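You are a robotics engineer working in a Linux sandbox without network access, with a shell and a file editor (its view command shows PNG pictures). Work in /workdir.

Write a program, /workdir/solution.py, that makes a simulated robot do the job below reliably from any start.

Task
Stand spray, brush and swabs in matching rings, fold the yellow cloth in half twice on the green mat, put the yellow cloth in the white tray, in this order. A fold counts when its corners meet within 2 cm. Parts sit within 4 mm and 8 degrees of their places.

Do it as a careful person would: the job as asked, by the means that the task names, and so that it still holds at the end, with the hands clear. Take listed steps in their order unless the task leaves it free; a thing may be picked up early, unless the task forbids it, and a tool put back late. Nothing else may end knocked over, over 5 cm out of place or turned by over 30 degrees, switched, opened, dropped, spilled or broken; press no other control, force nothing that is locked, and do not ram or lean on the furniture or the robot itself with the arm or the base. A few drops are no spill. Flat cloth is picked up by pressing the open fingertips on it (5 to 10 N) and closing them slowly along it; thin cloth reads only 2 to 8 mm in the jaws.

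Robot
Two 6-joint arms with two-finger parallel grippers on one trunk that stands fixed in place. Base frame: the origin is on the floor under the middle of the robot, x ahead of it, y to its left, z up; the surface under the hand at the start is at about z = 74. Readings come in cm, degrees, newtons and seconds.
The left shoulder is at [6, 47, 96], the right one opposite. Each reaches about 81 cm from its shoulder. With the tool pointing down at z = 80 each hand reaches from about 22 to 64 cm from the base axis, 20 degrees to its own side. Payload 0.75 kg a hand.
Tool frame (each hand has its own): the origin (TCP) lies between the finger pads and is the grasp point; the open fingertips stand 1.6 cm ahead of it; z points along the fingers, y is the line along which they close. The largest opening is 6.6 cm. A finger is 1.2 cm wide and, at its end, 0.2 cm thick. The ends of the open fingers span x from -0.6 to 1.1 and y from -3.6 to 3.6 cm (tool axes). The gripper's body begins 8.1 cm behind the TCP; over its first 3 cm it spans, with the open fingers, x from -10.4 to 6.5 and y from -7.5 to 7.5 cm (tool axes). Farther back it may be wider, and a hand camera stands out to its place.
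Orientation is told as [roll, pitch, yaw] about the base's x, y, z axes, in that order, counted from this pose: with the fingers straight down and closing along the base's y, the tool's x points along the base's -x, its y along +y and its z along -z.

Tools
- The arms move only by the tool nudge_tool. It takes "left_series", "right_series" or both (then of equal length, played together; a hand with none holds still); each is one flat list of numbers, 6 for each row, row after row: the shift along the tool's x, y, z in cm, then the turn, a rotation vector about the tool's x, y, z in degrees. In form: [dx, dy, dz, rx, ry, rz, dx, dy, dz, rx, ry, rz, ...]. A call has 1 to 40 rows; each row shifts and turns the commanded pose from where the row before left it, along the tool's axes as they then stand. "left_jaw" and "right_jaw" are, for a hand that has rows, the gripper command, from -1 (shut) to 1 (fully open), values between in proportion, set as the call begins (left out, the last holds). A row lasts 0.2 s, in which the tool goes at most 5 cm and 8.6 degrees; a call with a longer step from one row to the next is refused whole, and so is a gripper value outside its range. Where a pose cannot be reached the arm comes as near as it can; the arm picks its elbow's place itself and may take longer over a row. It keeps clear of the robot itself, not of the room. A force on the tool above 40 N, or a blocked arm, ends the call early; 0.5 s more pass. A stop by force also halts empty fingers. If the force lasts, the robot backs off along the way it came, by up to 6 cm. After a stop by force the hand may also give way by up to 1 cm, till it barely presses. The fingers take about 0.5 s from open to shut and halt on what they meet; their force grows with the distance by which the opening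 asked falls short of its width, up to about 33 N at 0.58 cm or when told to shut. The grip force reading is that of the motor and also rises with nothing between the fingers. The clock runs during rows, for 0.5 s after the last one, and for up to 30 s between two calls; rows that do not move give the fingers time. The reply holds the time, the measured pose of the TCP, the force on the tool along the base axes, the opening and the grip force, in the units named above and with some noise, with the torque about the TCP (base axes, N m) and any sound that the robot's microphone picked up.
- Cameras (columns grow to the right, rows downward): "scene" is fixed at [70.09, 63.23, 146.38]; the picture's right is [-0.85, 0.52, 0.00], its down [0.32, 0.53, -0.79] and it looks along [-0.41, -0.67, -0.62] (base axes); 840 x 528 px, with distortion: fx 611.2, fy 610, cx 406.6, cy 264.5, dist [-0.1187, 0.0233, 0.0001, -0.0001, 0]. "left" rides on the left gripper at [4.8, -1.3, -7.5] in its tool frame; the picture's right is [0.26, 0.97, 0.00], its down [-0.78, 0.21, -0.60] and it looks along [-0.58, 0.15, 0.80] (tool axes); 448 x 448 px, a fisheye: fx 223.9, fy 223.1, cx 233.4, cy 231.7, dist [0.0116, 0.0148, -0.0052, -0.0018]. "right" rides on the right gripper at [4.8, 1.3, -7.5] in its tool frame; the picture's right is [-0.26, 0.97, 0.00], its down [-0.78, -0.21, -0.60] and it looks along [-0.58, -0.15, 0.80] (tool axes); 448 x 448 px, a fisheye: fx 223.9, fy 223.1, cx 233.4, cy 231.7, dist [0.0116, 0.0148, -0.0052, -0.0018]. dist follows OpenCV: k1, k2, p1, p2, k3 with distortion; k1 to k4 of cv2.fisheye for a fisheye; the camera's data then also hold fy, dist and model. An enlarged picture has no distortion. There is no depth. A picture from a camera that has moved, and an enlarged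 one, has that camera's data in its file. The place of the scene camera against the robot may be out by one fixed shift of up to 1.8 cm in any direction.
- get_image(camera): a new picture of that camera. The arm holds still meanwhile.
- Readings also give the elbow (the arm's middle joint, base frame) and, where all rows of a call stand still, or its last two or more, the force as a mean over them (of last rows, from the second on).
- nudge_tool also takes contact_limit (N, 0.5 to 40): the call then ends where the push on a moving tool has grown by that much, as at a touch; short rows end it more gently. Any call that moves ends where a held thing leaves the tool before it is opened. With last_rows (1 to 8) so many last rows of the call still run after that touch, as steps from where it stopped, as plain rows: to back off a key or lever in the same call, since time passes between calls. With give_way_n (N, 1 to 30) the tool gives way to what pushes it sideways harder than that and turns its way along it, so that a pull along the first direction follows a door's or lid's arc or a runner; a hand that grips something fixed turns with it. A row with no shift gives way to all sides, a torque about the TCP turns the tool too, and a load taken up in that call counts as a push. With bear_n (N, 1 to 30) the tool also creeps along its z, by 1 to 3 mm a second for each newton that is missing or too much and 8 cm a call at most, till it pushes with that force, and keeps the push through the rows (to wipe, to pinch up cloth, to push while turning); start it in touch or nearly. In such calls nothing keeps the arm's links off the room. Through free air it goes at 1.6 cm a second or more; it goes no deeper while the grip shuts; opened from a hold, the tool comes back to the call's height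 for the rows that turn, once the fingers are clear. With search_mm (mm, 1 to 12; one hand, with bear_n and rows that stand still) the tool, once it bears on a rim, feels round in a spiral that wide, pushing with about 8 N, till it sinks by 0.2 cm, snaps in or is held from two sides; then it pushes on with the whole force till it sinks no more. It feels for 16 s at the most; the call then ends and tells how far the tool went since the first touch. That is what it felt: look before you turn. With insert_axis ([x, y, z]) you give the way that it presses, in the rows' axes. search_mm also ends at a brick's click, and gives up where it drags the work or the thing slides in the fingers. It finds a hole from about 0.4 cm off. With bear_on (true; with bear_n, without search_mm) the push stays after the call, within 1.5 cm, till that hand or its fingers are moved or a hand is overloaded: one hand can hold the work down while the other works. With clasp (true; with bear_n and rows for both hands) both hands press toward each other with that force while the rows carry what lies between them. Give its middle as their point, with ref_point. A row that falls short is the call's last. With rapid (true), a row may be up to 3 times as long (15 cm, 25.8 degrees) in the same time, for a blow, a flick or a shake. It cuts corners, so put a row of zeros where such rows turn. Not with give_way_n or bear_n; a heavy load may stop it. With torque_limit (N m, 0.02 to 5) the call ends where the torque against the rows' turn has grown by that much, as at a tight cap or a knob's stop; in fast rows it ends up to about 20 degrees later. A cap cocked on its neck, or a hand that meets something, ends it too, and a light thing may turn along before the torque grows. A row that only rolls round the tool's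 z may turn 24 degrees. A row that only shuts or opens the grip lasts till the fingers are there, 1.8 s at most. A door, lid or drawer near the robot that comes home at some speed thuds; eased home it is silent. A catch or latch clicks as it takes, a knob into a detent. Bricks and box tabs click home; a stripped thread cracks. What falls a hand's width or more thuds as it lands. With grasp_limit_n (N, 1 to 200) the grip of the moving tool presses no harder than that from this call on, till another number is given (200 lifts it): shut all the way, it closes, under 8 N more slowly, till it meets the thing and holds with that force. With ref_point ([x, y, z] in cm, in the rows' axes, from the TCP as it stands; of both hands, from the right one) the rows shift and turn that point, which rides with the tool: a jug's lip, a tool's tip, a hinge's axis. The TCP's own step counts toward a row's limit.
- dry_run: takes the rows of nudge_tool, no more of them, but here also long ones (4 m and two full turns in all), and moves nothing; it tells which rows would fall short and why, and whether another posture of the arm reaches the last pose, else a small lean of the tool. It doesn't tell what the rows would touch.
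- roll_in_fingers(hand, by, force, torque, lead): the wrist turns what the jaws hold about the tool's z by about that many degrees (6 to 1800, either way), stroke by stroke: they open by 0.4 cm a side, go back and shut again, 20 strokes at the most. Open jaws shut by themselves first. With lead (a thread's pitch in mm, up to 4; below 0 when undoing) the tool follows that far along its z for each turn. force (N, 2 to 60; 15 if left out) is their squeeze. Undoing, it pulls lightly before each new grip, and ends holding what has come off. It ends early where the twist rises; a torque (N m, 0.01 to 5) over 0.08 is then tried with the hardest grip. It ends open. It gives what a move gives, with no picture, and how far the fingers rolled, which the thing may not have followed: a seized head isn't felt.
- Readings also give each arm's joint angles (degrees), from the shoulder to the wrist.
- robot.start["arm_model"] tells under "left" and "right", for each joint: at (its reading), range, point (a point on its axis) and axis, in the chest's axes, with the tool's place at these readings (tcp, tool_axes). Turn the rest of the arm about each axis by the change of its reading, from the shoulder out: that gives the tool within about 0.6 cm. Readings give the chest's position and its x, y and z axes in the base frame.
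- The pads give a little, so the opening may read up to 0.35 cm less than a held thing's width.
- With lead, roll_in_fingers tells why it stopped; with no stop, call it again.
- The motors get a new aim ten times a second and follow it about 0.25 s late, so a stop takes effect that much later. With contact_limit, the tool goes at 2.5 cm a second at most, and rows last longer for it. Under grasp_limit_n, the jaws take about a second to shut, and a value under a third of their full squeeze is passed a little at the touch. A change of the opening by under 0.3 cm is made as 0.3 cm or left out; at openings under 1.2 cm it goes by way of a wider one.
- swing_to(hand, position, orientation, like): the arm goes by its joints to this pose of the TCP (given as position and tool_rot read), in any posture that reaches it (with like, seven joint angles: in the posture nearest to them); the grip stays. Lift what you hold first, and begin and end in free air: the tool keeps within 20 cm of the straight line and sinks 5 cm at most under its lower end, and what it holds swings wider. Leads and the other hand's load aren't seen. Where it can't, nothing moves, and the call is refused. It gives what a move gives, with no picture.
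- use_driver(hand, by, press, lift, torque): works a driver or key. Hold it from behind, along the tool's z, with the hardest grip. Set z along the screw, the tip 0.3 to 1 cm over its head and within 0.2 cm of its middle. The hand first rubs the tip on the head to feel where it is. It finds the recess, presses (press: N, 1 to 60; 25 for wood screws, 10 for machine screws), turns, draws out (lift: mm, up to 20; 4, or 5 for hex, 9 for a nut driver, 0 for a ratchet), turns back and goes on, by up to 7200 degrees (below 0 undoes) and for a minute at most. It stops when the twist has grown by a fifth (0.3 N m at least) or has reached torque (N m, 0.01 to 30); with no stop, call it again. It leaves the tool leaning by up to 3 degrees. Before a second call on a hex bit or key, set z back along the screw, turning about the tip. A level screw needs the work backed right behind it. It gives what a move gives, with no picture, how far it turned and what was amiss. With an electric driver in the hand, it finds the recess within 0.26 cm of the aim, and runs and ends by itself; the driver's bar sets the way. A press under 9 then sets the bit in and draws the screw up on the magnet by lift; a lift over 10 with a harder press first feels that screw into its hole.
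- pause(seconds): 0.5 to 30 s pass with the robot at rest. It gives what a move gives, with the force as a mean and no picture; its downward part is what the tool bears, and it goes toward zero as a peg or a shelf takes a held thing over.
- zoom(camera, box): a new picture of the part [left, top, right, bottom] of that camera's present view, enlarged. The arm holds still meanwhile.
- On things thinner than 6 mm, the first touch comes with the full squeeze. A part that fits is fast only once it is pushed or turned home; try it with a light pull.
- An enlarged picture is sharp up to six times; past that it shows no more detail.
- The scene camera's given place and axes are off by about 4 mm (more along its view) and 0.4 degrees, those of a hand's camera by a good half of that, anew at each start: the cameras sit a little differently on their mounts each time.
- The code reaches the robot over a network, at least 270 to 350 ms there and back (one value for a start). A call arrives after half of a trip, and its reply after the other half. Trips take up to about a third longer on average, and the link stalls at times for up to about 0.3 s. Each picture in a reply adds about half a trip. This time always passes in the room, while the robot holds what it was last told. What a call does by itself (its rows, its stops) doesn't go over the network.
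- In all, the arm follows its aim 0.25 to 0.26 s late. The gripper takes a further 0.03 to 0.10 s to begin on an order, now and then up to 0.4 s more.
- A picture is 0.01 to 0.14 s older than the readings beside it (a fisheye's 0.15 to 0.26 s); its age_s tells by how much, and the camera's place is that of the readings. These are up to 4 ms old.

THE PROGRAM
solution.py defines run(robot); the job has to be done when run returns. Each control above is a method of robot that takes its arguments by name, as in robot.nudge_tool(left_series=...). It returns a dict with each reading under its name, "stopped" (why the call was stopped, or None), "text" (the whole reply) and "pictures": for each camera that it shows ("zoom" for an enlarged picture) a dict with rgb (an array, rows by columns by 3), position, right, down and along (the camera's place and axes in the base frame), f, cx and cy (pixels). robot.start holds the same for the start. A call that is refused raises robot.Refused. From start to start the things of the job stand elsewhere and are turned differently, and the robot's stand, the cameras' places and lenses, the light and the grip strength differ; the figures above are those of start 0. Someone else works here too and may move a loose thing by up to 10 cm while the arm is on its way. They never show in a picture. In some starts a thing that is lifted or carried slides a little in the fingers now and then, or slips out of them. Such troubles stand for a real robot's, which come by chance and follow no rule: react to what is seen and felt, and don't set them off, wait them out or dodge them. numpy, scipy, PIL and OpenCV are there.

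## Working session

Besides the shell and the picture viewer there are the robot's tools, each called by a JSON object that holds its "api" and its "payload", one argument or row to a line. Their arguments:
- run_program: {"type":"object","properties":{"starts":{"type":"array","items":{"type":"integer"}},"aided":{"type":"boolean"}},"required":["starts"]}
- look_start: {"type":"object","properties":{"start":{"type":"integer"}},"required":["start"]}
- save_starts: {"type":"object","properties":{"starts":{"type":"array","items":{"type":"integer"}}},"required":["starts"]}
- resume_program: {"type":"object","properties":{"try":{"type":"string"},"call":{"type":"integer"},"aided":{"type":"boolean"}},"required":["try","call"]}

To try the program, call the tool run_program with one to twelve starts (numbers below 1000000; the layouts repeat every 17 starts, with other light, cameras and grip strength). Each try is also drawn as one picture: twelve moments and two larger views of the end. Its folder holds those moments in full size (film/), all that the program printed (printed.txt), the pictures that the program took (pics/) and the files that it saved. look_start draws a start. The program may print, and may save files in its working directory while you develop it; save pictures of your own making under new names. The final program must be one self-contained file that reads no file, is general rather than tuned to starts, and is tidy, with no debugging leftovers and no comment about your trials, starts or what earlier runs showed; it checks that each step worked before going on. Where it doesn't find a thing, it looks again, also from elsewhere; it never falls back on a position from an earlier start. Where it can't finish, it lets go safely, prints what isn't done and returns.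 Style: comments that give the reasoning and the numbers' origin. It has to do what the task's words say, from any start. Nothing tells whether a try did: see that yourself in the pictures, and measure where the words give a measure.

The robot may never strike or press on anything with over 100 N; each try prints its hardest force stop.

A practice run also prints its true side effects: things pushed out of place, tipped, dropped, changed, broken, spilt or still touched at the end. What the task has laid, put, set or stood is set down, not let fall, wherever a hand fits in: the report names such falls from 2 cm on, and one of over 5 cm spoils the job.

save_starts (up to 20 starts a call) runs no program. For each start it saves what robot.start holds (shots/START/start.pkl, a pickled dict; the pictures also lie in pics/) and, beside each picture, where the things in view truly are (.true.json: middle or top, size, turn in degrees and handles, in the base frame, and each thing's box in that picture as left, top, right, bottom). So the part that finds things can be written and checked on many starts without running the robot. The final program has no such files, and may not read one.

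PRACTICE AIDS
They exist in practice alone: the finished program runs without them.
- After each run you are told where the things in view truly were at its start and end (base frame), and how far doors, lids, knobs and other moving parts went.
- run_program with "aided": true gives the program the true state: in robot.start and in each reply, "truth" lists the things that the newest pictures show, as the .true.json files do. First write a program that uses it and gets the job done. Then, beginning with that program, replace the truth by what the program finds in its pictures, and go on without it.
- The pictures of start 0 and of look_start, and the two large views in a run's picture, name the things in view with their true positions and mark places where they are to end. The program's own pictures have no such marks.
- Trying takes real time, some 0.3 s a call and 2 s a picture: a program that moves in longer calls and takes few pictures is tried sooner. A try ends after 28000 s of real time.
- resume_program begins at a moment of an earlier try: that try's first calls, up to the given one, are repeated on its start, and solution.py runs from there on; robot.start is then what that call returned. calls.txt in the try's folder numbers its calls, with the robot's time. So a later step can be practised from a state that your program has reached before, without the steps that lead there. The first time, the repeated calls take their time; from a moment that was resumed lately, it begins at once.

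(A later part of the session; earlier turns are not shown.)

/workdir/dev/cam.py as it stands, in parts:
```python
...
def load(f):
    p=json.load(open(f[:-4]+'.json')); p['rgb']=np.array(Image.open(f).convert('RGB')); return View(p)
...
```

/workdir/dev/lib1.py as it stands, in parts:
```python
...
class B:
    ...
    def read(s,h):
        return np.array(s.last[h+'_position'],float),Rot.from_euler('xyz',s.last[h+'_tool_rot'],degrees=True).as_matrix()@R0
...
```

```bash
cd /workdir; cat src/a_base.py src/b_rig.py
```

```text
import copy
import re
from itertools import product

import cv2
import numpy as np
from scipy.spatial import cKDTree
from scipy.spatial.transform import Rotation

# Lengths are in cm and angles in degrees throughout. A pose is a pair (point, 3 x 3 axes).
UP = np.array([0.0, 0.0, 1.0])
FINGERS_DOWN = np.diag([-1.0, 1.0, -1.0])   # the tool's axes at roll = pitch = yaw = 0
TABLE = 74.0                                # the world's heights are counted from the table top
MAT_TOP, MAT_SIZE = TABLE + 0.2, 41.6       # measured on the mat
MAT_COLOUR = np.array([0.65, 1.0, 0.8])     # its red, green and blue in neutral light


class Trouble(Exception):
    """A step could not be finished; the message says which."""


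# ---------------------------------------------------------------- geometry

def unit(v):
    return v / (np.linalg.norm(v, axis=-1, keepdims=True) + 1e-12)


def length(v):
    return np.linalg.norm(v, axis=-1)


def turn(vector):
    return Rotation.from_rotvec(vector, degrees=True).as_matrix()


def turn_vector(matrix):
    return Rotation.from_matrix(matrix).as_rotvec(degrees=True)


def turn_between(a, b):
    """The shortest turn that takes direction a to direction b."""
    return turn(unit(np.cross(a, b)) * np.degrees(np.arccos(np.clip(unit(a) @ unit(b), -1, 1))))


def across(axis, toward):
    """The direction square to an axis that lies nearest to another direction."""
    return unit(toward - (toward @ axis) * axis)


def heading(angle):
    return np.array([np.cos(np.radians(angle)), np.sin(np.radians(angle)), 0.0])


def bearing(v):
    return np.degrees(np.arctan2(v[1], v[0]))


def wrap(angle):
    return (angle + 180) % 360 - 180


def at_height(point, z):
    return np.array([point[0], point[1], z], float)


def level(vector):
    return at_height(vector, 0)


def tool_axes(yaw, lean=0.0, toward=None):
    """Fingers down, turned by yaw, their tips then leant toward a bearing (the yaw if none is given)."""
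    toward = yaw if toward is None else toward
    return turn(heading(toward - 90) * lean) @ turn(UP * yaw) @ FINGERS_DOWN


def blend(a, b, share):
    """The pose that lies a share of the way from pose a to pose b."""
    return a[0] + share * (b[0] - a[0]), turn(share * turn_vector(b[1] @ a[1].T)) @ a[1]


# ---------------------------------------------------------------- cameras

class View:
    """A picture with its camera model. `blocked` marks pixels that show the camera's own hand."""

    def __init__(self, picture, gains=None):
        self.rgb = picture["rgb"] if gains is None else np.clip(picture["rgb"] * gains + 0.5, 0, 255).astype(np.uint8)
        self.eye = np.array(picture["position"], float)
        axes = np.array([picture["right"], picture["down"], picture["along"]], float).T
        self.axes = Rotation.from_matrix(axes).as_matrix()
        self.f = np.array([picture["f"], picture.get("fy", picture["f"])], float)
        self.centre = np.array([picture["cx"], picture["cy"]], float)
        self.fisheye = picture.get("model") == "fisheye"
        self.dist = np.array(picture.get("dist", [0.0] * 5), float)
        self.size = np.array(self.rgb.shape[1::-1])
        self.blocked = np.zeros(self.rgb.shape[:2], np.uint8)
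        self.smooth = cv2.GaussianBlur(self.rgb.astype(np.float32), (0, 0), 0.7)

    def moved(self, shift, rotation, about):
        view = copy.copy(self)
        view.eye = about + rotation @ (self.eye - about) + shift
        view.axes = rotation @ self.axes
        return view

    def _stretch(self, r):
        """The lens model's radial factor (OpenCV's; the tangential terms are under 0.1 px)."""
        k, r2 = self.dist, r * r
        if self.fisheye:
            return 1 + r2 * (k[0] + r2 * (k[1] + r2 * (k[2] + r2 * k[3])))
        return 1 + r2 * (k[0] + r2 * k[1])

    def project(self, points):
        local = (np.asarray(points) - self.eye) @ self.axes
        side = length(local[..., :2]) + 1e-9
        angle = np.arctan2(side, local[..., 2])
        # Angles far outside the field of view are capped, where the lens polynomial would fold back.
        r = np.minimum(angle, 1.6) if self.fisheye else np.tan(np.minimum(angle, 1.0))
        return local[..., :2] * (r * self._stretch(r) / side)[..., None] * self.f + self.centre

    def rays(self, pixels):
        xy = (np.asarray(pixels, float) - self.centre) / self.f
        r = seen = length(xy) + 1e-9
        for _ in range(8):
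            r = seen / self._stretch(r)
        angle = r if self.fisheye else np.arctan(r)
        local = np.concatenate([xy * (np.sin(angle) / seen)[..., None], np.cos(angle)[..., None]], -1)
        return local @ self.axes.T

    def on_level(self, pixels, z):
        rays = self.rays(pixels)
        return self.eye + rays * ((z - self.eye[2]) / np.minimum(rays[..., 2], -1e-3))[..., None]

    def sample(self, image, pixels):
        """Bilinear samples of an image, of this picture's size, at pixels of any shape."""
        flat = np.asarray(pixels, np.float32).reshape(-1, 2)
        # remap wants a map of under 32767 pixels a side, so the list is folded into rows.
        rows = np.resize(flat, (len(flat) // 256 + 1, 256, 2)) if len(flat) else np.zeros((1, 256, 2), np.float32)
        values = cv2.remap(np.asarray(image, np.float32), rows[..., 0], rows[..., 1], cv2.INTER_LINEAR)
        return values.reshape(rows.shape[0] * 256, -1)[:len(flat)].reshape(pixels.shape[:-1] + image.shape[2:])

    def shows(self, points):
        pixels = self.project(points)
        inside = ((pixels > 3) & (pixels < self.size - 4)).all(-1)
        column, row = np.moveaxis(np.clip(pixels, 0, self.size - 1).astype(int), -1, 0)
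        return inside & (self.blocked[row, column] == 0)

    def block(self, points, margin=0):
        """Mark the convex hull of some points as hidden, on a copy of the mask."""
        hull = cv2.convexHull(np.clip(self.project(points), -3000, 3000).astype(np.int32))
        self.blocked = cv2.fillConvexPoly(self.blocked.copy(), hull, 1)
        if margin:
            cv2.polylines(self.blocked, [hull], True, 1, 2 * int(margin))

    def colours(self, points):
        """The colours seen at some points, with the grain smoothed."""
        return self.sample(self.smooth, self.project(points))


def hsv(rgb):
    values = np.asarray(rgb, np.float32).reshape(-1, 1, 3) / 255
    return np.moveaxis((cv2.cvtColor(values, cv2.COLOR_RGB2HSV) if len(values) else values).reshape(rgb.shape), -1, 0)


def white_balance(rgb):
    """Gains that halve a camera's colour cast, going by the mat; None if that hardly shows in the picture.

    Taking out the whole cast would tint the cloth where it is overexposed.
    """
    colours = rgb[rgb[..., 1] > 80].astype(float)
    ratios = colours / colours[:, 1:2]
    # Under a cast, red against green is 0.55 to 0.77 on the mat and 0.88 or more on the table.
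    ratios = ratios[(ratios[:, 0] < 0.82) & (ratios[:, 2] < 0.95)]
    return np.sqrt(MAT_COLOUR / np.median(ratios, 0)) if len(ratios) > 3000 else None


def is_green(rgb):
    """The mat has hue 137 to 162 and saturation 0.3 to 0.45; the table's saturation is under 0.18."""
    hue, saturation, value = hsv(rgb)
    return (hue > 115) & (hue < 180) & (saturation > 0.22) & (value > 0.22)


def is_yellow(rgb):
    """The cloth has hue 42 to 61 and saturation 0.45 to 0.76; wood lies under hue 38."""
    hue, saturation, value = hsv(rgb)
    return (hue > 38) & (hue < 75) & (saturation > 0.3) & (value > 0.4)


# ---------------------------------------------------------------- the robot

FULL_OPENING = 6.6
TIP = 1.6            # the fingertips stand this far ahead of the TCP
# Friction lets each joint rest anywhere within so many degrees of its aim (measured with small steps).
DEAD_BAND = np.array([0.14, 1.05, 0.42, 0.12, 0.23, 0.12])
# How far the joints' zero marks (degrees) and the arm's base (cm) may be off, and how well one look places the hand.
OFFSET_SPREAD = np.array([1, 1, 1, 3, 3, 3, 0.5, 0.5, 0.5])
LOOK_SPREAD = np.repeat([0.25, 0.7], 3)
SAG = 0.033          # degrees that the shoulder hangs lower for each further cm of reach (measured)


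def finger_corners(opening, side):
    """Corners of one finger in the tool frame: a wedge that widens from its tip to 5.2 by 2.7 cm."""
    levels = ((TIP, 0.6, 0.0, 0.3), (-3.5, 2.7, 0.0, 2.7), (-8.1, 2.3, 0.0, 2.7))
    return np.array([[x, side * (opening / 2 + y), z]
                     for z, half, *faces in levels for x in (-half, half) for y in faces])


class Hand:
    """One hand: its readings, its arm's geometry, and how far it truly lies from where it is read.

    Most of that error comes from the joints' zero marks, which are off by a few degrees. These offsets are
    learnt from what the hand's camera sees. The rest is kept as it is from one look to the next.
    """

    def __init__(self, name, start):
        self.name = name
        self.side = 1 if name == "left" else -1
        model = start["arm_model"][name]
        chain = np.array([model["point"][k] for k in (1, 3, 5)] + [model["tcp"]], float)
        self.shoulder = start["chest position"] + chain[0] @ start["chest axes"]
        self.upper_arm, self.forearm, self.wrist_to_tcp = length(np.diff(chain, axis=0))
        self.offsets, self.rest = np.zeros(9), np.zeros(6)   # of six joints and the arm's base; a shift and a turn
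        self.knowledge, self.evidence = np.diag(OFFSET_SPREAD ** -2), np.zeros(9)   # their normal equations
        self.slack = np.zeros(6)   # where each joint's aim lies in its dead band
        self.first_posture = list(start[name + "_joint angles"])
        self.note(start)
        self.anchor()

    def note(self, reply):
        angles = Rotation.from_euler("xyz", reply[self.name + "_tool_rot"], degrees=True)
        self.read = np.array(reply[self.name + "_position"], float), angles.as_matrix() @ FINGERS_DOWN
        self.opening = reply[self.name + "_finger_gap"]
        self.correct()

    def influence(self, read):
        return np.c_[self.jacobian(read), np.eye(6, 3)]

    def error(self, read):
        """The shift, and the turn about the TCP, from a read pose to the true one."""
        error = self.influence(read) @ self.offsets + self.rest
        return error[:3], turn(error[3:])

    def correct(self, shift=np.zeros(3), rotation=np.eye(3), learn=False):
        """Move the true pose. With `learn`, all of it has been measured, and it tells about the joints."""
        influence, known = self.influence(self.read), self.error(self.read)
        self.shift, self.rotation = known[0] + shift, rotation @ known[1]
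        self.pose = self.read[0] + self.shift, self.rotation @ self.read[1]
        error = np.r_[self.shift, turn_vector(self.rotation)]
        if learn:
            weighted = influence.T / LOOK_SPREAD ** 2
            self.knowledge, self.evidence = self.knowledge + weighted @ influence, self.evidence + weighted @ error
            self.offsets = np.linalg.solve(self.knowledge, self.evidence)
        self.rest = error - influence @ self.offsets

    def as_read(self, pose):
        shift, rotation = self.shift, self.rotation
        for _ in range(2):
            shift, rotation = self.error((pose[0] - shift, rotation.T @ pose[1]))
        return pose[0] - shift, rotation.T @ pose[1]

    def elbow_and_wrist(self, read):
        wrist = read[0] - self.wrist_to_tcp * read[1][:, 2]
        span = wrist - self.shoulder
        along = (length(span) + (self.upper_arm ** 2 - self.forearm ** 2) / length(span)) / 2
        rise = np.sqrt(max(self.upper_arm ** 2 - along ** 2, 4.0))
        return self.shoulder + along * unit(span) + rise * across(unit(span), UP), wrist

    def spans(self, elbow, wrist, spare):
        """Whether the arm has so many cm of its length left. The shoulder's range ends 8.8 degrees above level."""
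        return (length(wrist - self.shoulder) < self.upper_arm + self.forearm - spare
                and unit(elbow - self.shoulder)[2] > np.sin(np.radians(10)))

    def within_reach(self, pose, pivot=np.zeros(3)):
        """A pose, leant about a point of the tool away from the shoulder as far as reach asks for."""
        point, hinge = pose[0] + pose[1] @ pivot, heading(bearing(pose[0] - self.shoulder) - 90)
        for lean in range(60):
            axes = turn(hinge * lean) @ pose[1]
            leant = point - axes @ pivot, axes
            if self.spans(*self.elbow_and_wrist(self.as_read(leant)), 2.0):
                break
        return leant

    def reaches(self, pose):
        """Whether the arm takes a pose with something to spare at each of its limits."""
        read = self.as_read(pose)
        elbow, wrist = self.elbow_and_wrist(read)
        _, closing, fingers = read[1].T
        # The last joint's turn, counted on from that of an upright tool so that it doesn't wrap round.
        upright, hinge = wrap(bearing(wrist - self.shoulder) - bearing(closing) + 90), np.cross(wrist - elbow, fingers)
        roll = upright + wrap(np.degrees(np.arctan2(np.cross(hinge, closing) @ fingers, hinge @ closing)) - upright)
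        # That joint ends at 175 degrees. A wrist that is straight, or bent the other way, spins the forearm.
        return (self.spans(elbow, wrist, 1.2) and abs(roll) < 169
                and unit(wrist - elbow) @ fingers < np.cos(np.radians(20))
                and unit(hinge) @ unit(np.cross(UP, wrist - self.shoulder)) > np.cos(np.radians(120)))

    def jacobian(self, read):
        """How the tool shifts and turns for one degree of each of the six joints."""
        elbow, wrist = self.elbow_and_wrist(read)
        hinge, forearm, tool = unit(np.cross(UP, wrist - self.shoulder)), unit(wrist - elbow), read[1][:, 2]
        axes = np.array([UP, hinge, hinge, forearm, unit(np.cross(forearm, tool)), tool])
        pivots = np.array([self.shoulder, self.shoulder, elbow, wrist, wrist, wrist])
        return np.c_[np.radians(np.cross(axes, read[0] - pivots)), axes].T

    def joint_steps(self, start, end):
        """The joints' steps between two near poses (damped, for a stretched arm)."""
        jacobian = self.jacobian(end)
        step = np.r_[end[0] - start[0], turn_vector(end[1] @ start[1].T)]
        return np.linalg.solve(jacobian.T @ jacobian + 1e-4 * np.eye(6), jacobian.T @ step)

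    def aim_for(self, read):
        """The command under which the arm, with its present slack, rests at a pose."""
        lag = self.slack.copy()
        lag[1] -= SAG * (length((read[0] - self.shoulder)[:2]) - 30)
        step = self.jacobian(read) @ lag
        return read[0] + step[:3], turn(step[3:]) @ read[1]

    def lead(self, start, end):
        """The command for a short step: each joint that has to move is aimed across its dead band first."""
        # The factor lets a step of a tenth of the band ask for all of it, yet ignores the readings' noise.
        self.slack = np.clip(self.slack + 20 * self.joint_steps(start, end), -DEAD_BAND, DEAD_BAND)
        return self.aim_for(end)

    def anchor(self):
        """Count further steps from where the hand has got to."""
        self.goal, self.aim = self.read, self.aim_for(self.read)


def steps_between(starts, ends, step, angle):
    """Several hands' moves, cut into as many equal steps as the longest needs."""
    count = max(max(length(b[0] - a[0]) / step, length(turn_vector(b[1] @ a[1].T)) / angle, 1)
                for a, b in zip(starts, ends))
    count = int(np.ceil(count))
    return [[blend(a, b, (k + 1) / count) for a, b in zip(starts, ends)] for k in range(count)]


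class Rig:
    """The robot's controls, in true poses."""

    def __init__(self, robot):
        self.robot = robot
        self.left, self.right = self.hands = Hand("left", robot.start), Hand("right", robot.start)
        self.scene_error = np.zeros(3), np.eye(3)
        self.gains = {}   # each camera's white balance

    def play(self, hands, stages, jaws=None, hold=0, **options):
        """Lead the commanded poses through stages (one pose a hand). Returns why it was stopped, or None."""
        aims = [[hand.aim for hand in hands]]
        for stage in stages:
            aims += steps_between(aims[-1], stage, 4.9, 8.4)   # the limits of a row
        aims += aims[-1:] * hold
        rows = np.array([[np.r_[(b[0] - a[0]) @ a[1], turn_vector(a[1].T @ b[1])] for a, b in zip(*pair)]
                         for pair in zip(aims, aims[1:])]).round(4)
        for hand, opening in (jaws or {}).items():
            options[hand.name + "_jaw"] = float(np.clip(2 * opening / FULL_OPENING - 1, -1, 1))
        for first in range(0, len(rows), 40):
            series = {hand.name + "_series": rows[first:first + 40, k].ravel().tolist() for k, hand in enumerate(hands)}
            reply = self.robot.nudge_tool(**series, **options)
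            for hand in self.hands:
                hand.note(reply)
            # A row that is out of reach is the call's last, and a stop makes the measured pose the commanded one.
            short = re.search(r"as far as the arm can: row (\d+)", reply["text"])
            for hand, aim in zip(hands, aims[min(first + (int(short[1]) if short else 40), len(rows))]):
                hand.aim = aim
                if reply["stopped"]:
                    hand.goal, hand.aim, hand.slack = hand.read, hand.read, np.zeros(6)
            LOG.call(self, hands, reply, options)  # dbg
            if short or reply["stopped"]:
                break
        return reply["stopped"]

    def move(self, paths, step=3.0, pressing=False, **options):
        """Take hands through lists of true poses, `step` cm to a row of 0.2 s.

        With `pressing`, what a hand falls short is kept as a push, and the next move goes on from the goal.
        """
        hands = list(paths)
        last, stages = [hand.goal for hand in hands], []
        for poses in zip(*paths.values()):
            for reads in steps_between(last, [hand.as_read(pose) for hand, pose in zip(hands, poses)], step, 6.5):
                stages.append([hand.lead(a, b) for hand, a, b in zip(hands, last, reads)])
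                last = reads
        for hand, goal in zip(hands, last):
            hand.goal = goal
        stopped = self.play(hands, stages, **options)
        if not (pressing or stopped):
            for hand in hands:
                hand.anchor()
        return stopped

    def stay(self, hands, rows, **options):
        return self.play(hands, [[hand.aim for hand in hands]], hold=rows - 1, **options)

    def push(self, shifts, rows, **options):
        """Shift the commands of hands that touch something, so that they keep their push."""
        self.play(list(shifts), [[(hand.aim[0] + shift * (k + 1) / rows, hand.aim[1]) for hand, shift in shifts.items()]
                                 for k in range(rows)], **options)

    def ease(self, hands):
        """Take a push back without moving."""
        for hand in hands:
            hand.goal = hand.read
        self.move({hand: [hand.pose] for hand in hands}, hold=1)

    def unwind(self, hand, pose):
        """Go to a pose by the joints, into the posture of the start: for an arm that has run into its limits."""
        point, axes = hand.as_read(pose)
        angles = Rotation.from_matrix(axes @ FINGERS_DOWN).as_euler("xyz", degrees=True)
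        hand.note(self.robot.swing_to(hand=hand.name, position=point.tolist(), orientation=angles.tolist(),
                                      like=hand.first_posture))
        hand.goal, hand.aim, hand.slack = hand.read, hand.read, np.zeros(6)

    def look(self, hand=None, box=None):
        """A picture from a hand's camera or the scene camera, whole or enlarged, in its true place."""
        camera = hand.name if hand else "scene"
        if box is None:
            picture = self.robot.get_image(camera=camera)["pictures"][camera]
        else:
            picture = self.robot.zoom(camera=camera, box=box)["pictures"]["zoom"]
        if self.gains.get(camera) is None:
            self.gains[camera] = white_balance(picture["rgb"])
        view = View(picture, self.gains[camera])
        LOG.picture(self, hand, view)  # dbg
        if hand is None:
            return view.moved(*self.scene_error, view.eye)
        view = view.moved(hand.shift, hand.rotation, hand.read[0])
        point, axes = hand.pose
        for side in (1, -1):
            corners = finger_corners(hand.opening, side)
            # Points along all chords, since a fisheye bends the finger's edges.
            chords = corners[:, None, None] + np.linspace(0, 1, 5)[:, None] * (corners - corners[:, None])[:, :, None]
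            chords = chords.reshape(-1, 3)
            view.block(point + chords[chords[:, 2] > -6] @ axes.T, margin=0.02 * view.f[0])
        if view.fisheye:
            pixels = np.dstack(np.meshgrid(*map(np.arange, view.size)))
            # The lens shows 61 degrees to each side, and the gripper's body fills what looks backward.
            rays = view.rays(pixels)
            view.blocked |= (rays @ view.axes[:, 2] < np.cos(np.radians(61))) | (rays @ axes[:, 2] < 0.1)
        return view

    def enlarge(self, hand, whole, points, margin):
        """An enlarged picture of some points, with a margin in cm; `whole` is the camera's present view."""
        pixels = whole.project(points)
        middle = (pixels.min(0) + pixels.max(0)) / 2
        half = np.ptp(pixels, axis=0) / 2 + margin * whole.f / length(np.mean(points, 0) - whole.eye)
        half = whole.size * np.clip((half / whole.size).max(), 1 / 12, 1 / 3)   # sharp up to six times
        middle = np.clip(middle, half, whole.size - half)
        return self.look(hand, [int(x) for x in np.r_[middle - half, middle + half]])
```

```bash
cd /workdir; cat src/dbg.py; python3 - <<'E'
import pickle,numpy as np
L=pickle.load(open('runs/084_start100105/log.pkl','rb'))
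print(type(L), len(L))
calls = L if isinstance(L,list) else L['calls']
for c in calls[-22:]:
    r=c.get('right')
    if r: print(c.get('n'), {k:(np.round(v,2).tolist() if not isinstance(v,(str,dict,tuple)) else '') for k,v in r.items() if k in('F','gap','opening','grip')}, c.get('opt') or c.get('options'))
print(calls[-1].keys(), calls[-1].get('right',calls[-1].get('left')).keys())
E
```

```text
import os as _os, re as _re, pickle as _pickle
from PIL import Image as _Image
np.set_printoptions(precision=2, suppress=True, linewidth=200)
_m = _re.findall(r'start(\d+)', _os.getcwd())
START = int(_m[0]) if _m else -1
VAR = START // 17
class _Log:
    def __init__(s): s.f = open('out.txt', 'w') if _m else None; s.calls = []; s.n = 0; s.pics = []; s.truth = {}; s.clock = 0; s.ims = []
    def wrap(s, robot):
        log = s
        class W:
            def __getattr__(w, k):
                a = getattr(robot, k)
                if k in ('start', 'Refused'): return a
                def f(**kw):
                    r = a(**kw); log.n += 1; log.clock = r.get('clock', log.clock); log.see(r); return r
                return f
        s.see(robot.start); return W()
    def see(s, r):
        for t in r.get('truth') or []: s.truth[t['name'] + ('_top' if 'top' in t else '')] = t
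    def call(s, rig, aims, reply, options):
        s.calls.append(dict(n=s.n, opt=dict(options), stopped=reply['stopped'], clock=reply['clock'], **{h.name: dict(aim=h.aim, read=h.read, joints=reply[h.name + '_joint angles'], slack=h.slack, moved=h in aims, gap=h.opening, F=reply[h.name + '_wrist_force']) for h in rig.hands}))
        extra = [l for l in reply['text'].split('\n') if l and not _re.match('(clock|left_|right_|chest|left joints|right joints|truth)', l)]
        extra = [l for l in extra if "stops so far" not in l]
        if extra or reply["stopped"]: P('   text:', reply['stopped'], extra)
    def picture(s, rig, hand, view):
        s.pics.append(dict(n=s.n, cam=hand.name if hand else 'scene', off=(hand.shift, hand.rotation, hand.read[0]) if hand else rig.scene_error, pose=hand.pose if hand else None, gap=hand.opening if hand else None))
    drawing = False
    def edges(s, view, points, seen, good, first):
        if first: s.e = []
        s.e.append((view, points, seen, good))
    def draw(s, H):
        s.cov = np.linalg.inv(H)
        if not s.drawing: return
        last = s.e[-len(s.e) // 7:]
        for view in {id(e[0]): e[0] for e in last}.values():
            U = np.concatenate([view.project(e[1]) for e in last if e[0] is view]); S = np.concatenate([e[2] for e in last if e[0] is view]); G = np.concatenate([e[3] for e in last if e[0] is view])
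            if not S.any(): continue
            a = np.maximum(U[S].min(0) - 15, 0).astype(int); b = np.minimum(U[S].max(0) + 15, view.size).astype(int); z = 300 / max(b - a)
            m = cv2.resize(view.rgb[a[1]:b[1], a[0]:b[0]], None, fx=z, fy=z, interpolation=cv2.INTER_CUBIC)
            for u, sn, g in zip(U, S, G): cv2.circle(m, tuple(((u - a + .5) * z).astype(int).tolist()), 1, (0, 255, 0) if g else (255, 0, 255) if sn else (255, 255, 0), -1)
            s.k = getattr(s, 'k', 0) + 1; cv2.putText(m, str(s.n), (2, 12), 0, .45, (255, 255, 0)); s.image(m, '%03d' % s.k)
    def keep(s, tag, *views, **extra):
        if _m: _pickle.dump(dict(views=[{k: v for k, v in w.__dict__.items() if k != 'smooth'} for w in views], truth=s.truth.get('yellow cloth'), **extra), open(f'keep_{s.n:03d}_{tag}.pkl', 'wb'))
    def save(s):
        _pickle.dump(dict(calls=s.calls, pics=s.pics), open('log.pkl', 'wb'))
    def image(s, m, tag=''):
        if _m: _Image.fromarray(m).save(f'dbg_{s.n:03d}_{tag}.png')
        else: s.ims.append(m)
LOG = _Log()
def P(*a): print(f'#{LOG.n} t={LOG.clock:.0f}', *a, file=LOG.f, flush=True)
def SHOW(tag, *hands):
    for h in hands:
        p, R = h.pose; P(tag, h.name[0], p, Rotation.from_matrix(R @ FINGERS_DOWN).as_euler('xyz', degrees=True).round(1), 'gap', h.opening, 'lag', h.aim[0] - h.read[0], 'F', LOG.calls[-1][h.name]['F'])
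def TRUE(name):
    t = LOG.truth.get(name); return None if t is None else (t.get('own_corners') or (t.get('centre'), t.get('tilt')))

def SHOWMISS(poses):
    P('  miss', *[x for h, p in poses.items() for x in (h.name[0], p[0] - h.pose[0], turn_vector(p[1] @ h.pose[1].T).round(1))])
NAMES = dict(spray='screen spray', brush='dust brush', swabs='swab tube')

<class 'dict'> 2
46 {'gap': 0.0, 'F': [-6.9, -5.1, 6.9]} {'bear_n': 4, 'insert_axis': [0.0, 0.0, 1.0]}
47 {'gap': 0.0, 'F': [-6.3, -5.4, 5.5]} {'bear_n': 4, 'insert_axis': [-0.004, 0.002, 1.0]}
48 {'gap': 0.0, 'F': [-1.0, 0.1, -2.9]} None
49 {'gap': 0.0, 'F': [-7.8, -7.0, -1.8]} {'left_jaw': -1.0, 'right_jaw': -1.0}
53 {'gap': 0.0, 'F': [-4.8, -4.9, -0.6]} {'left_jaw': -1.0}
57 {'gap': 0.0, 'F': [7.0, 6.5, -0.5]} {'right_jaw': -1.0}
61 {'gap': 0.0, 'F': [5.5, 4.8, 0.1]} {'left_jaw': -1.0}
65 {'gap': 3.51, 'F': [-1.2, -1.5, 2.0]} {'right_jaw': 0.07198036669281493}
67 {'gap': 3.51, 'F': [-4.7, -10.3, 13.4]} {'right_jaw': 0.07198036669281493}
68 {'gap': 3.51, 'F': [-2.3, -7.1, 9.5]} {'bear_n': 4, 'insert_axis': [-0.451, -0.535, 0.714]}
69 {'gap': 2.82, 'F': [-3.9, -5.7, 7.2]} {'grasp_limit_n': 200, 'bear_n': 4, 'insert_axis': [-0.454, -0.532, 0.715], 'right_jaw': -0.140140845428397}
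70 {'gap': 2.19, 'F': [-11.8, -18.8, 18.6]} {'grasp_limit_n': 200, 'bear_n': 4, 'insert_axis': [-0.453, -0.532, 0.716], 'right_jaw': -0.35226205754960926}
71 {'gap': 1.89, 'F': [-0.9, -3.1, 3.0]} {'grasp_limit_n': 200, 'bear_n': 4, 'insert_axis': [-0.453, -0.528, 0.718], 'right_jaw': -0.5643832696708214}
72 {'gap': 0.15, 'F': [-2.8, -2.6, 2.9]} {'grasp_limit_n': 200, 'bear_n': 4, 'insert_axis': [-0.452, -0.527, 0.72], 'right_jaw': -1.0}
73 {'gap': 0.15, 'F': [-3.0, -3.1, 1.7]} {'right_jaw': -1.0}
74 {'gap': 0.15, 'F': [2.1, 2.1, -4.1]} None
76 {'gap': 0.15, 'F': [1.0, 0.8, 2.1]} None
77 {'gap': 0.12, 'F': [2.0, 2.7, 0.5]} None
80 {'gap': 0.12, 'F': [5.0, 8.0, -2.5]} None
83 {'gap': 0.12, 'F': [-2.0, -3.7, 1.6]} None
86 {'gap': 0.12, 'F': [0.9, 1.6, -2.7]} None
89 {'gap': 0.12, 'F': [6.3, 11.3, -3.8]} None
dict_keys(['n', 'opt', 'stopped', 'clock', 'left', 'right']) dict_keys(['aim', 'read', 'joints', 'slack', 'moved', 'gap', 'F'])
```

```bash
cd /workdir; cat src/e_bench.py src/z_main.py
```

```text
# ---------------------------------------------------------------- what is known of the bench

TRAVEL = TABLE + 16.5   # at this height of the TCP the whole hand clears the standing spray
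GOOD_FIT = 0.55         # a right fit has 0.7 and more of its outline on edges, a wrong one under 0.5
# From one posture to the next a hand's error changes by up to 5 degrees, and a fit finds its way over 2.
TILTS = sorted((np.array([x, y]) for x in (0, 3, -3) for y in (0, 2.5, -2.5, 5, -5)), key=length)


class Bench:
    """Where the mat, the tray and the loose items were last seen, and the ways to look for them."""

    def __init__(self, robot):
        self.rig = Rig(robot)
        self.left, self.right = self.rig.hands
        self.mat = self.tray = None
        self.places = {}     # (foot, axis) of each item that isn't in its ring
        self.filled = []     # the items that are

    def locate(self, hand):
        """Correct a hand's pose by what its camera sees of the mat; returns the corrected view."""
        view, about = self.rig.look(hand), hand.pose[0]
        near, far = (register(view, self.mat, about, spread) for spread in ((0.4, 1.5), (1.0, 4.0)))
        # A large correction needs much of the border to bear it out; 100 points take two sides or more.
        shift, rotation, count = far if far[2] > max(1.15 * near[2], 100) else near
        P('locate', hand.name, shift, turn_vector(rotation), 'FAR' * (count != near[2]), count)  # dbg
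        if count < 60:
            return view
        hand.correct(shift, rotation, learn=count > 100)
        return view.moved(shift, rotation, about)

    def survey(self):
        """Find the mat, and calibrate all three cameras on it."""
        scene = self.rig.look()
        self.mat = find_mat(scene)
        if self.mat is None:
            # The arms may hide it: with the hands apart, any of the cameras will do.
            self.rig.move({hand: [(np.array([32, 22 * hand.side, TABLE + 30]), tool_axes(0))] for hand in self.rig.hands})
            scene = self.rig.look()
            self.mat = find_mat(scene) or find_mat(self.rig.look(self.left)) or find_mat(self.rig.look(self.right))
        if self.mat is None:
            raise Trouble("the green mat was not found")
        self.rig.move({hand: [(self.mat.middle + [-10, 13 * hand.side, 18], tool_axes(0))] for hand in self.rig.hands},
                      step=4.5, hold=1)
        errors = [register(self.rig.look(hand), self.mat, hand.pose[0], (2.0, 5.0)) for hand in self.rig.hands]
        if min(count for _, _, count in errors) < 60:
            raise Trouble("the hands' cameras don't show the green mat")
        # The arms know the base frame better than the scene camera does, so the mat is placed by them.
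        common = at_height((errors[0][0] + errors[1][0]) / 2, 0)
        self.mat = Mat(self.mat.middle - common, self.mat.yaw)
        for hand, (shift, rotation, _) in zip(self.rig.hands, errors):
            hand.correct(shift - common, rotation, learn=True)
        P('survey', [e[2] for e in errors], self.left.offsets, self.right.offsets)  # dbg
        self.rig.scene_error = register(scene, self.mat, scene.eye, (2.0, 0.5))[:2]
        P('mat', self.mat.middle, self.mat.yaw, self.left.shift, self.right.shift)  # dbg

    def parked(self, hand):
        """A pose beside the mat's near corner, out of the other hand's way."""
        return self.mat.middle + [-15, 28 * hand.side, 22], tool_axes(0)

    def park(self, *hands):
        """Take some hands, or both, out of the way."""
        if self.mat:
            self.travel({hand: self.parked(hand) for hand in hands or self.rig.hands}, step=4.0)

    def travel(self, poses, **options):
        """Take hands to poses by way of the travelling height."""
        def path(hand, goal):
            start, end = (hand.within_reach((at_height(pose[0], max(pose[0][2], TRAVEL)), pose[1]))
                          for pose in (hand.pose, goal))
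            point, axes = blend(start, end, 0.5)
            # The shorter way round may lead through the end of the last joint; then take the other.
            twists = [wrap(bearing(pose[1][:, 1]) - 90 - bearing(pose[0] - hand.shoulder))
                      for pose in (start, (point, axes), end)]
            if abs(twists[1] - (twists[0] + twists[2]) / 2) > 90:
                axes = axes @ turn(UP * 180)
            return [start, (point, axes), end, goal]

        stopped = self.rig.move({hand: path(hand, goal) for hand, goal in poses.items()}, hold=1, **options)
        stuck = [hand for hand, goal in poses.items() if length(hand.pose[0] - goal[0]) > 5]
        if stuck and not stopped:
            P('STUCK', [h.name for h in stuck])  # dbg
            for hand in stuck:
                self.rig.unwind(hand, self.parked(hand))
            self.rig.move({hand: path(hand, goal) for hand, goal in poses.items()}, hold=1, **options)

    def overview(self, spot):
        """Views of a spot from the right hand, above and in front of it, and from the scene camera."""
        hand = self.right
        yaw = bearing(spot - hand.shoulder)
        self.travel({hand: (at_height(spot, TABLE + 19) - heading(yaw) * 9, tool_axes(yaw, 25))},
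                    jaws={hand: FULL_OPENING}, step=4.0)
        return [self.locate(hand), self.rig.look()]

    def overviews(self):
        """One overview after another: of the place beyond the tray, of its well, and of the places round them."""
        spot = self.beyond_tray()
        for offset in ((0, 0), (-16, 0), (4, 13), (4, -13), (-14, 14), (-14, -14), (0, 0)):
            yield self.overview(spot + np.r_[offset, 0])

    def work_area(self):
        """The table as far as the right hand reaches."""
        grid = table_grid(self.right.shoulder, 80, 0.4)
        return grid[(length(grid - at_height(self.right.shoulder, TABLE)) < 80) & (grid[:, 0] > 20)]

    def find_tray(self):
        if not any(self.see_tray(views) for views in self.overviews()):
            raise Trouble("the white tray was not found")

    def see_tray(self, views):
        """Follow the tray in the first view, the right hand's, or else look for it anew in all.

        Tells whether it was seen. If so, the hand's pose and that view are corrected by it.
        """
        def guesses():
            yield self.tray
            yield find_tray(views, self.work_area(), self.filled)

        about, fits = self.right.pose[0], []
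        for guess, tilt in ((guess, tilt) for guess in guesses() if guess for tilt in TILTS):
            fits.append(guess.fitted(views[0], about, tilt))
            if fits[-1][-1] > 0.72:
                break
        tray, shift, rotation, fit = max(fits, key=lambda fitted: fitted[-1], default=(None, None, None, 0))
        if tray: P('tray', len(fits), tray.foot[:2], round(tray.yaw, 1), round(fit, 2), 'hand', shift[2].round(2), turn_vector(rotation)[:2].round(1), TRUE('white tray'))  # dbg
        if fit > GOOD_FIT:
            self.tray, views[0] = tray, views[0].moved(shift, rotation, about)
            self.right.correct(shift, rotation)
        return fit > GOOD_FIT

    def beyond_tray(self):
        """The spot from which the rings and the things behind them show in one picture."""
        self.tray = self.tray or find_tray([self.rig.look()], self.work_area(), self.filled)
        if self.tray is None:
            return self.mat.middle + [8, -MAT_SIZE * 0.8, 0]   # the right arm's own part of the table
        return self.tray.foot + heading(self.tray.yaw) * 8

    def see_items(self, views):
        """Note where the loose items stand, on the table or in the tray's well; those not seen are forgotten."""
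        grid = self.work_area()
        grid = grid[length(grid - self.tray.foot) < 40]
        grid = np.r_[grid[~self.tray.holds(grid, 0.5)], table_grid(self.tray.well, 7, 0.4) + UP * (TRAY_FLOOR - TABLE)]
        self.places = {}
        # Both views together leave the least doubt, but the two cameras may disagree by more than a thing's radius.
        for some in (views, views[:1]):
            for item in ITEMS:
                foot = None if item in self.filled or item in self.places else find_standing(some, item, grid)
                if foot is not None:
                    foot, _, fit = fit_item(views[:1], item, foot, UP, (1, 1, 0.3), 0.1, 0.8)
                    P('found', item.name, foot, len(some), round(fit, 2), TRUE(NAMES[item.name]))  # dbg
                    if fit > GOOD_FIT:
                        self.places[item] = foot, UP

    def see_fallen(self, view, item):
        """Note where an item lies if it has fallen over: it is sought in a view, and measured from right above."""
        hand, grid = self.right, self.work_area()
        for solid in self.tray.solids():   # the rings have the items' colours
            view.block(solid)
        guesses = find_fallen(view, item, grid[length(grid - self.tray.foot) < 40])
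        LOG.keep('far', view, item=item.name, thing=LOG.truth.get(NAMES[item.name]))  # dbg
        if guesses:
            middle = guesses[0][1] + guesses[0][2] * item.height / 2
            yaw = bearing(middle - hand.shoulder)
            self.travel({hand: hand.within_reach((at_height(middle, TRAVEL) + heading(yaw) * 3, tool_axes(yaw)))})
            views = [self.locate(hand)]
            self.see_tray(views)
            close = self.rig.enlarge(hand, views[0], [middle], 9)
            foot, axis, fit = fit_fallen(close, item, middle)
            LOG.keep('fallen', close, views[0], item=item.name, middle=middle, thing=LOG.truth.get(NAMES[item.name])); P('FALLEN', item.name, round(fit, 2), foot is not None and (foot + axis * item.height / 2, axis), TRUE(NAMES[item.name]))  # dbg
            if fit > 0.78:   # a ring or a standing item reaches 0.72
                self.places[item] = self.grounded(close, item, foot, axis)

    def grounded(self, view, item, foot, axis):
        """A view tells a fallen item's height only to 1 cm: one that seems to lie about flat is laid flat."""
        ends = foot + np.outer([0, item.body], axis)
        flat = item.radius + (TRAY_FLOOR if self.tray.holds(ends[0]) else MAT_TOP if self.mat.holds(ends[0]) else TABLE)
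        if ends[:, 2].max() > flat + 1.2:
            return foot, axis
        foot, top = view.on_level(view.project(ends), flat)
        return (foot + top - unit(top - foot) * item.body) / 2, unit(top - foot)

    def solids(self, but=None):
        """Points on the rings and on the items, a list for each."""
        return self.tray.solids() + [item.surface(*place) for item, place in self.places.items() if item is not but]

    def obstacles(self, but=None):
        return np.concatenate(self.solids(but))


V = dict(bias=np.zeros(2))  # dbg
# ---------------------------------------------------------------- the job

def run(robot):
    robot = LOG.wrap(robot)  # dbg
    bench = Bench(robot)
    standers, folder = [Stander(bench, item) for item in ITEMS], Folder(bench)
    steps = [(f"stand the {stander.item.name} in the {stander.item.colour} ring", stander.run) for stander in standers]
    steps += [("fold the cloth in half", folder.first_fold), ("fold it in half again", folder.second_fold),
              ("put it in the tray", folder.put_in_tray)]
    try:
        bench.survey()
        bench.park(bench.left)
        while steps:
            steps[0][1]()
            steps.pop(0)
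        # The work on the cloth passes close to the rings.
        knocked = [stander.item.name for stander in standers if not stander.is_home()]
        print(f"Not done: no longer in its ring: {', '.join(knocked)}." if knocked else "The job is done.")
    except (Trouble, robot.Refused) as trouble:
        print(f"Stopped: {trouble}. Not done: {'; '.join(name for name, _ in steps)}.")
        P('Trouble', trouble)  # dbg
    except Exception:  # dbg
        import traceback; P('Error', traceback.format_exc()[-900:].replace('\n', ' '))  # dbg
    # Whatever is still in the fingers is set down, and the hands are taken clear.
    for clear_up in [stander.put_back for stander in standers] + [folder.put_down, bench.park]:
        try:
            clear_up()
        except (Trouble, robot.Refused) as trouble:
            print(f"While clearing up: {trouble}.")
    LOG.save()  # dbg
```

```bash
cd /workdir; for r in 076 077 078 079 080 081 082 083 084; do grep -l "passed its limit" runs/${r}_*/out.txt 2>/dev/null; done | head -20; echo; cat > dev/s16.py <<'E'
import sys,glob,pickle,re,numpy as np
for r in sys.argv[1:]:
  for d in sorted(glob.glob(f'runs/{r}_*')):
    try: L=pickle.load(open(d+'/log.pkl','rb'))['calls']; T=open(d+'/out.txt').read()
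    except Exception: continue
    m=re.search(r'#(\d+) t=\d+ PINCHED (\S+) (\S+)',T)
    if not m: continue
    n=int(m[1]); cs=[c for c in L if n-7<=c['n']<=n-2]
    after=[c['right']['gap'] for c in L if n<c['n']<n+18 and c['right']['gap']<1]
    print(d[5:], m[2], m[3], min(after or [0]), [int(np.linalg.norm(c['right']['F'])) for c in cs], [round(c['right']['F'][2]) for c in cs])
E
python3 dev/s16.py 080 081 083 084
```

```text
runs/080_start100063/out.txt
runs/082_start1511/out.txt
runs/082_start1514/out.txt
runs/082_start1517/out.txt
runs/084_start100105/out.txt

080_start100061 -22 0.24 0.24 [8, 6, 11, 6, 13, 6] [6, 4, 8, 4, 10, 4]
080_start100063 -26 0.25 0.0 [10, 13, 16, 10, 5, 5] [8, 10, 11, 6, 4, 5]
080_start100067 -26 0.22 0.21 [29, 15, 4, 4, 16, 7] [23, 12, 2, 3, 12, 5]
080_start100070 -24 0.2 0.2 [16, 16, 9, 14, 14, 7] [13, 12, 6, 10, 10, 5]
080_start100073 -28 0.26 0.23 [23, 18, 7, 15, 13, 5] [18, 14, 4, 10, 9, 3]
080_start100075 -24 0.25 0.0 [9, 9, 8, 13, 9, 6] [7, 8, 6, 9, 6, 5]
080_start100077 -24 0.22 0.0 [6, 7, 21, 4, 6, 6] [5, 6, 16, 2, 5, 5]
080_start100078 -20 0.17 0.0 [16, 20, 12, 5, 11, 8] [12, 16, 8, 3, 8, 5]
080_start100079 -26 0.24 0.0 [18, 17, 6, 15, 9, 7] [14, 13, 3, 10, 6, 6]
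080_start100080 -26 0.2 0.0 [13, 12, 11, 10, 11, 7] [10, 9, 8, 7, 8, 5]
080_start100081 -18 0.24 0.0 [30, 13, 3, 11, 3, 6] [23, 11, 2, 9, 2, 7]
080_start100083 -16 0.39 0.36 [6, 5, 14, 8, 14, 7] [5, 5, 11, 5, 10, 4]
083_start100100 -22 0.21 0.0 [31, 2, 26, 4, 12, 5] [24, 1, 20, 2, 9, 3]
083_start100101 -24 0.22 0.0 [10, 8, 18, 4, 21, 6] [8, 7, 13, 3, 16, 4]
083_start100102 -24 0.2 0.2 [12, 12, 17, 7, 10, 8] [10, 10, 12, 5, 8, 6]
083_start100103 -24 0.22 0.0 [9, 9, 6, 13, 8, 6] [7, 7, 4, 9, 6, 5]
083_start100104 -24 0.22 0.22 [18, 10, 17, 10, 12, 6] [15, 8, 13, 6, 9, 4]
083_start100106 -22 0.24 0.24 [11, 6, 12, 15, 12, 6] [8, 5, 8, 10, 8, 5]
083_start100107 -26 0.27 0.0 [16, 12, 15, 13, 7, 4] [14, 10, 10, 8, 5, 4]
083_start100108 -26 0.24 0.0 [16, 11, 13, 10, 11, 6] [13, 8, 10, 7, 9, 4]
083_start100109 -26 0.22 0.22 [17, 14, 12, 11, 8, 6] [13, 11, 9, 8, 5, 4]
083_start100110 -28 0.22 0.22 [19, 8, 16, 4, 14, 6] [15, 6, 12, 2, 9, 4]
083_start1517 -18 0.26 0.23 [14, 11, 17, 4, 19, 3] [11, 8, 12, 2, 14, 3]
084_start100105 -32 0.15 0.12 [17, 12, 9, 28, 4, 4] [13, 10, 7, 19, 3, 3]
084_start100109 -24 0.22 0.0 [10, 11, 12, 11, 12, 7] [8, 9, 8, 8, 9, 5]
084_start100111 -24 0.22 0.0 [17, 16, 9, 13, 10, 5] [14, 13, 7, 10, 8, 3]
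084_start100112 -22 0.23 0.0 [17, 19, 4, 8, 12, 5] [13, 14, 2, 6, 9, 3]
084_start100119 -24 0.2 0.0 [4, 5, 8, 10, 8, 7] [3, 5, 6, 5, 6, 5]
084_start100120 -24 0.24 0.0 [4, 9, 15, 9, 12, 6] [3, 7, 12, 7, 9, 5]
084_start100121 -22 0.2 0.0 [16, 14, 13, 14, 13, 5] [13, 12, 10, 10, 9, 4]
084_start100122 -26 0.21 0.0 [7, 11, 13, 11, 14, 6] [5, 9, 9, 8, 10, 5]
084_start100123 -22 0.23 0.0 [21, 16, 11, 18, 5, 6] [16, 12, 8, 13, 3, 5]
084_start100124 -18 0.22 0.0 [11, 9, 8, 17, 5, 6] [10, 8, 7, 13, 4, 5]
084_start100126 -24 0.2 0.0 [14, 11, 18, 14, 4, 6] [10, 8, 12, 9, 3, 4]
084_start100127 -24 0.22 0.0 [11, 7, 17, 9, 9, 7] [8, 6, 13, 5, 7, 5]
```

```bash
cd /workdir; python3 - <<'E'
import sys,glob,pickle,re,numpy as np,collections
C=collections.Counter()
for d in sorted(glob.glob('runs/07[0-9]_*')+glob.glob('runs/08[0-9]_*')):
    try: L=pickle.load(open(d+'/log.pkl','rb'))['calls']
    except Exception: continue
    for c in L:
        for h in ('left','right'):
            g=c[h]['gap']
            if 0<g<0.17: C[(round(g,2),d[5:],h)]+=1
print(sorted(C.items()))
E
grep -h "passed its limit" runs/080_start100063/out.txt | cut -c1-150; grep -B2 -A3 "passed its limit" runs/080_start100063/out.txt | cut -c1-120
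```

```text
[((0.03, '073_start100048', 'right'), 2), ((0.06, '073_start100049', 'right'), 2), ((0.06, '074_start100049', 'right'), 2), ((0.08, '073_start100042', 'right'), 2), ((0.12, '084_start100105', 'right'), 5), ((0.15, '075_start100054', 'right'), 6), ((0.15, '084_start100105', 'right'), 4), ((0.16, '080_start100079', 'right'), 4)]
#272 t=521    text: stopped in row 3 (right hand): the force on the tool passed its limit at 46 N (the readings are from after the stop); the commande
#269 t=510   fits [ 0.06 -0.09] 2
#269 t=510 held swabs 0.06 change [1.7  0.63 2.7 ] [-0.02 -0.01  0.01] ([60.8, -29.6, 75.4], 90)
#272 t=521    text: stopped in row 3 (right hand): the force on the tool passed its limit at 46 N (the readings are from
```

```bash
cd /workdir; for s in 073_start100048 073_start100049 073_start100042 075_start100054; do echo $s; grep -E "PINCHED|NIP|Trouble|GRIPPED" runs/$s/out.txt | cut -c1-110; done
```

```text
073_start100048
#104 t=198 NIP left 4.4 0.02 0.26
#104 t=198 NIP right 4.4 -0.23 0.26
#158 t=285 PINCHED -22 0.23 d 2.3
#199 t=359 PINCHED 0 0.36 d 1.4
#200 t=359 GRIPPED a [-0.1 -0.6 -1.5] b [-0.7  0.6  0.4] z [0.3 0.4] max 1.8 c0 [44.1 23.  74.3]
073_start100049
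#104 t=194 NIP left 4.4 0.16 0.27
#104 t=194 NIP right 4.4 0.2 0.22
#158 t=280 PINCHED -24 0.24 d 2.1
#199 t=348 PINCHED 0 0.36 d 1.4
#200 t=348 GRIPPED a [-0.1 -0.7 -2.2] b [-0.5  0.1  0.7] z [0.3 0.4] max 2.3 c0 [45.5 18.  74.3]
073_start100042
#115 t=204 NIP left 4.4 0.01 0.27
#115 t=204 NIP right 4.4 -0.09 0.19
#169 t=287 PINCHED -22 0.27 d 2.2
#209 t=353 PINCHED 0 0.19 d 1.1
#210 t=353 GRIPPED a [-0.3  0.5 -0.8] b [0.  0.3 0.3] z [0.5 0.5] max 1.3 c0 [45.1 22.3 74.3]
075_start100054
#102 t=184 NIP left 4.4 0.17 0.27
#102 t=184 NIP right 4.4 0.39 0.21
#156 t=275 PINCHED -32 0.18 d 1.8
#184 t=317 Trouble the four corners of the cloth were not seen to meet
```

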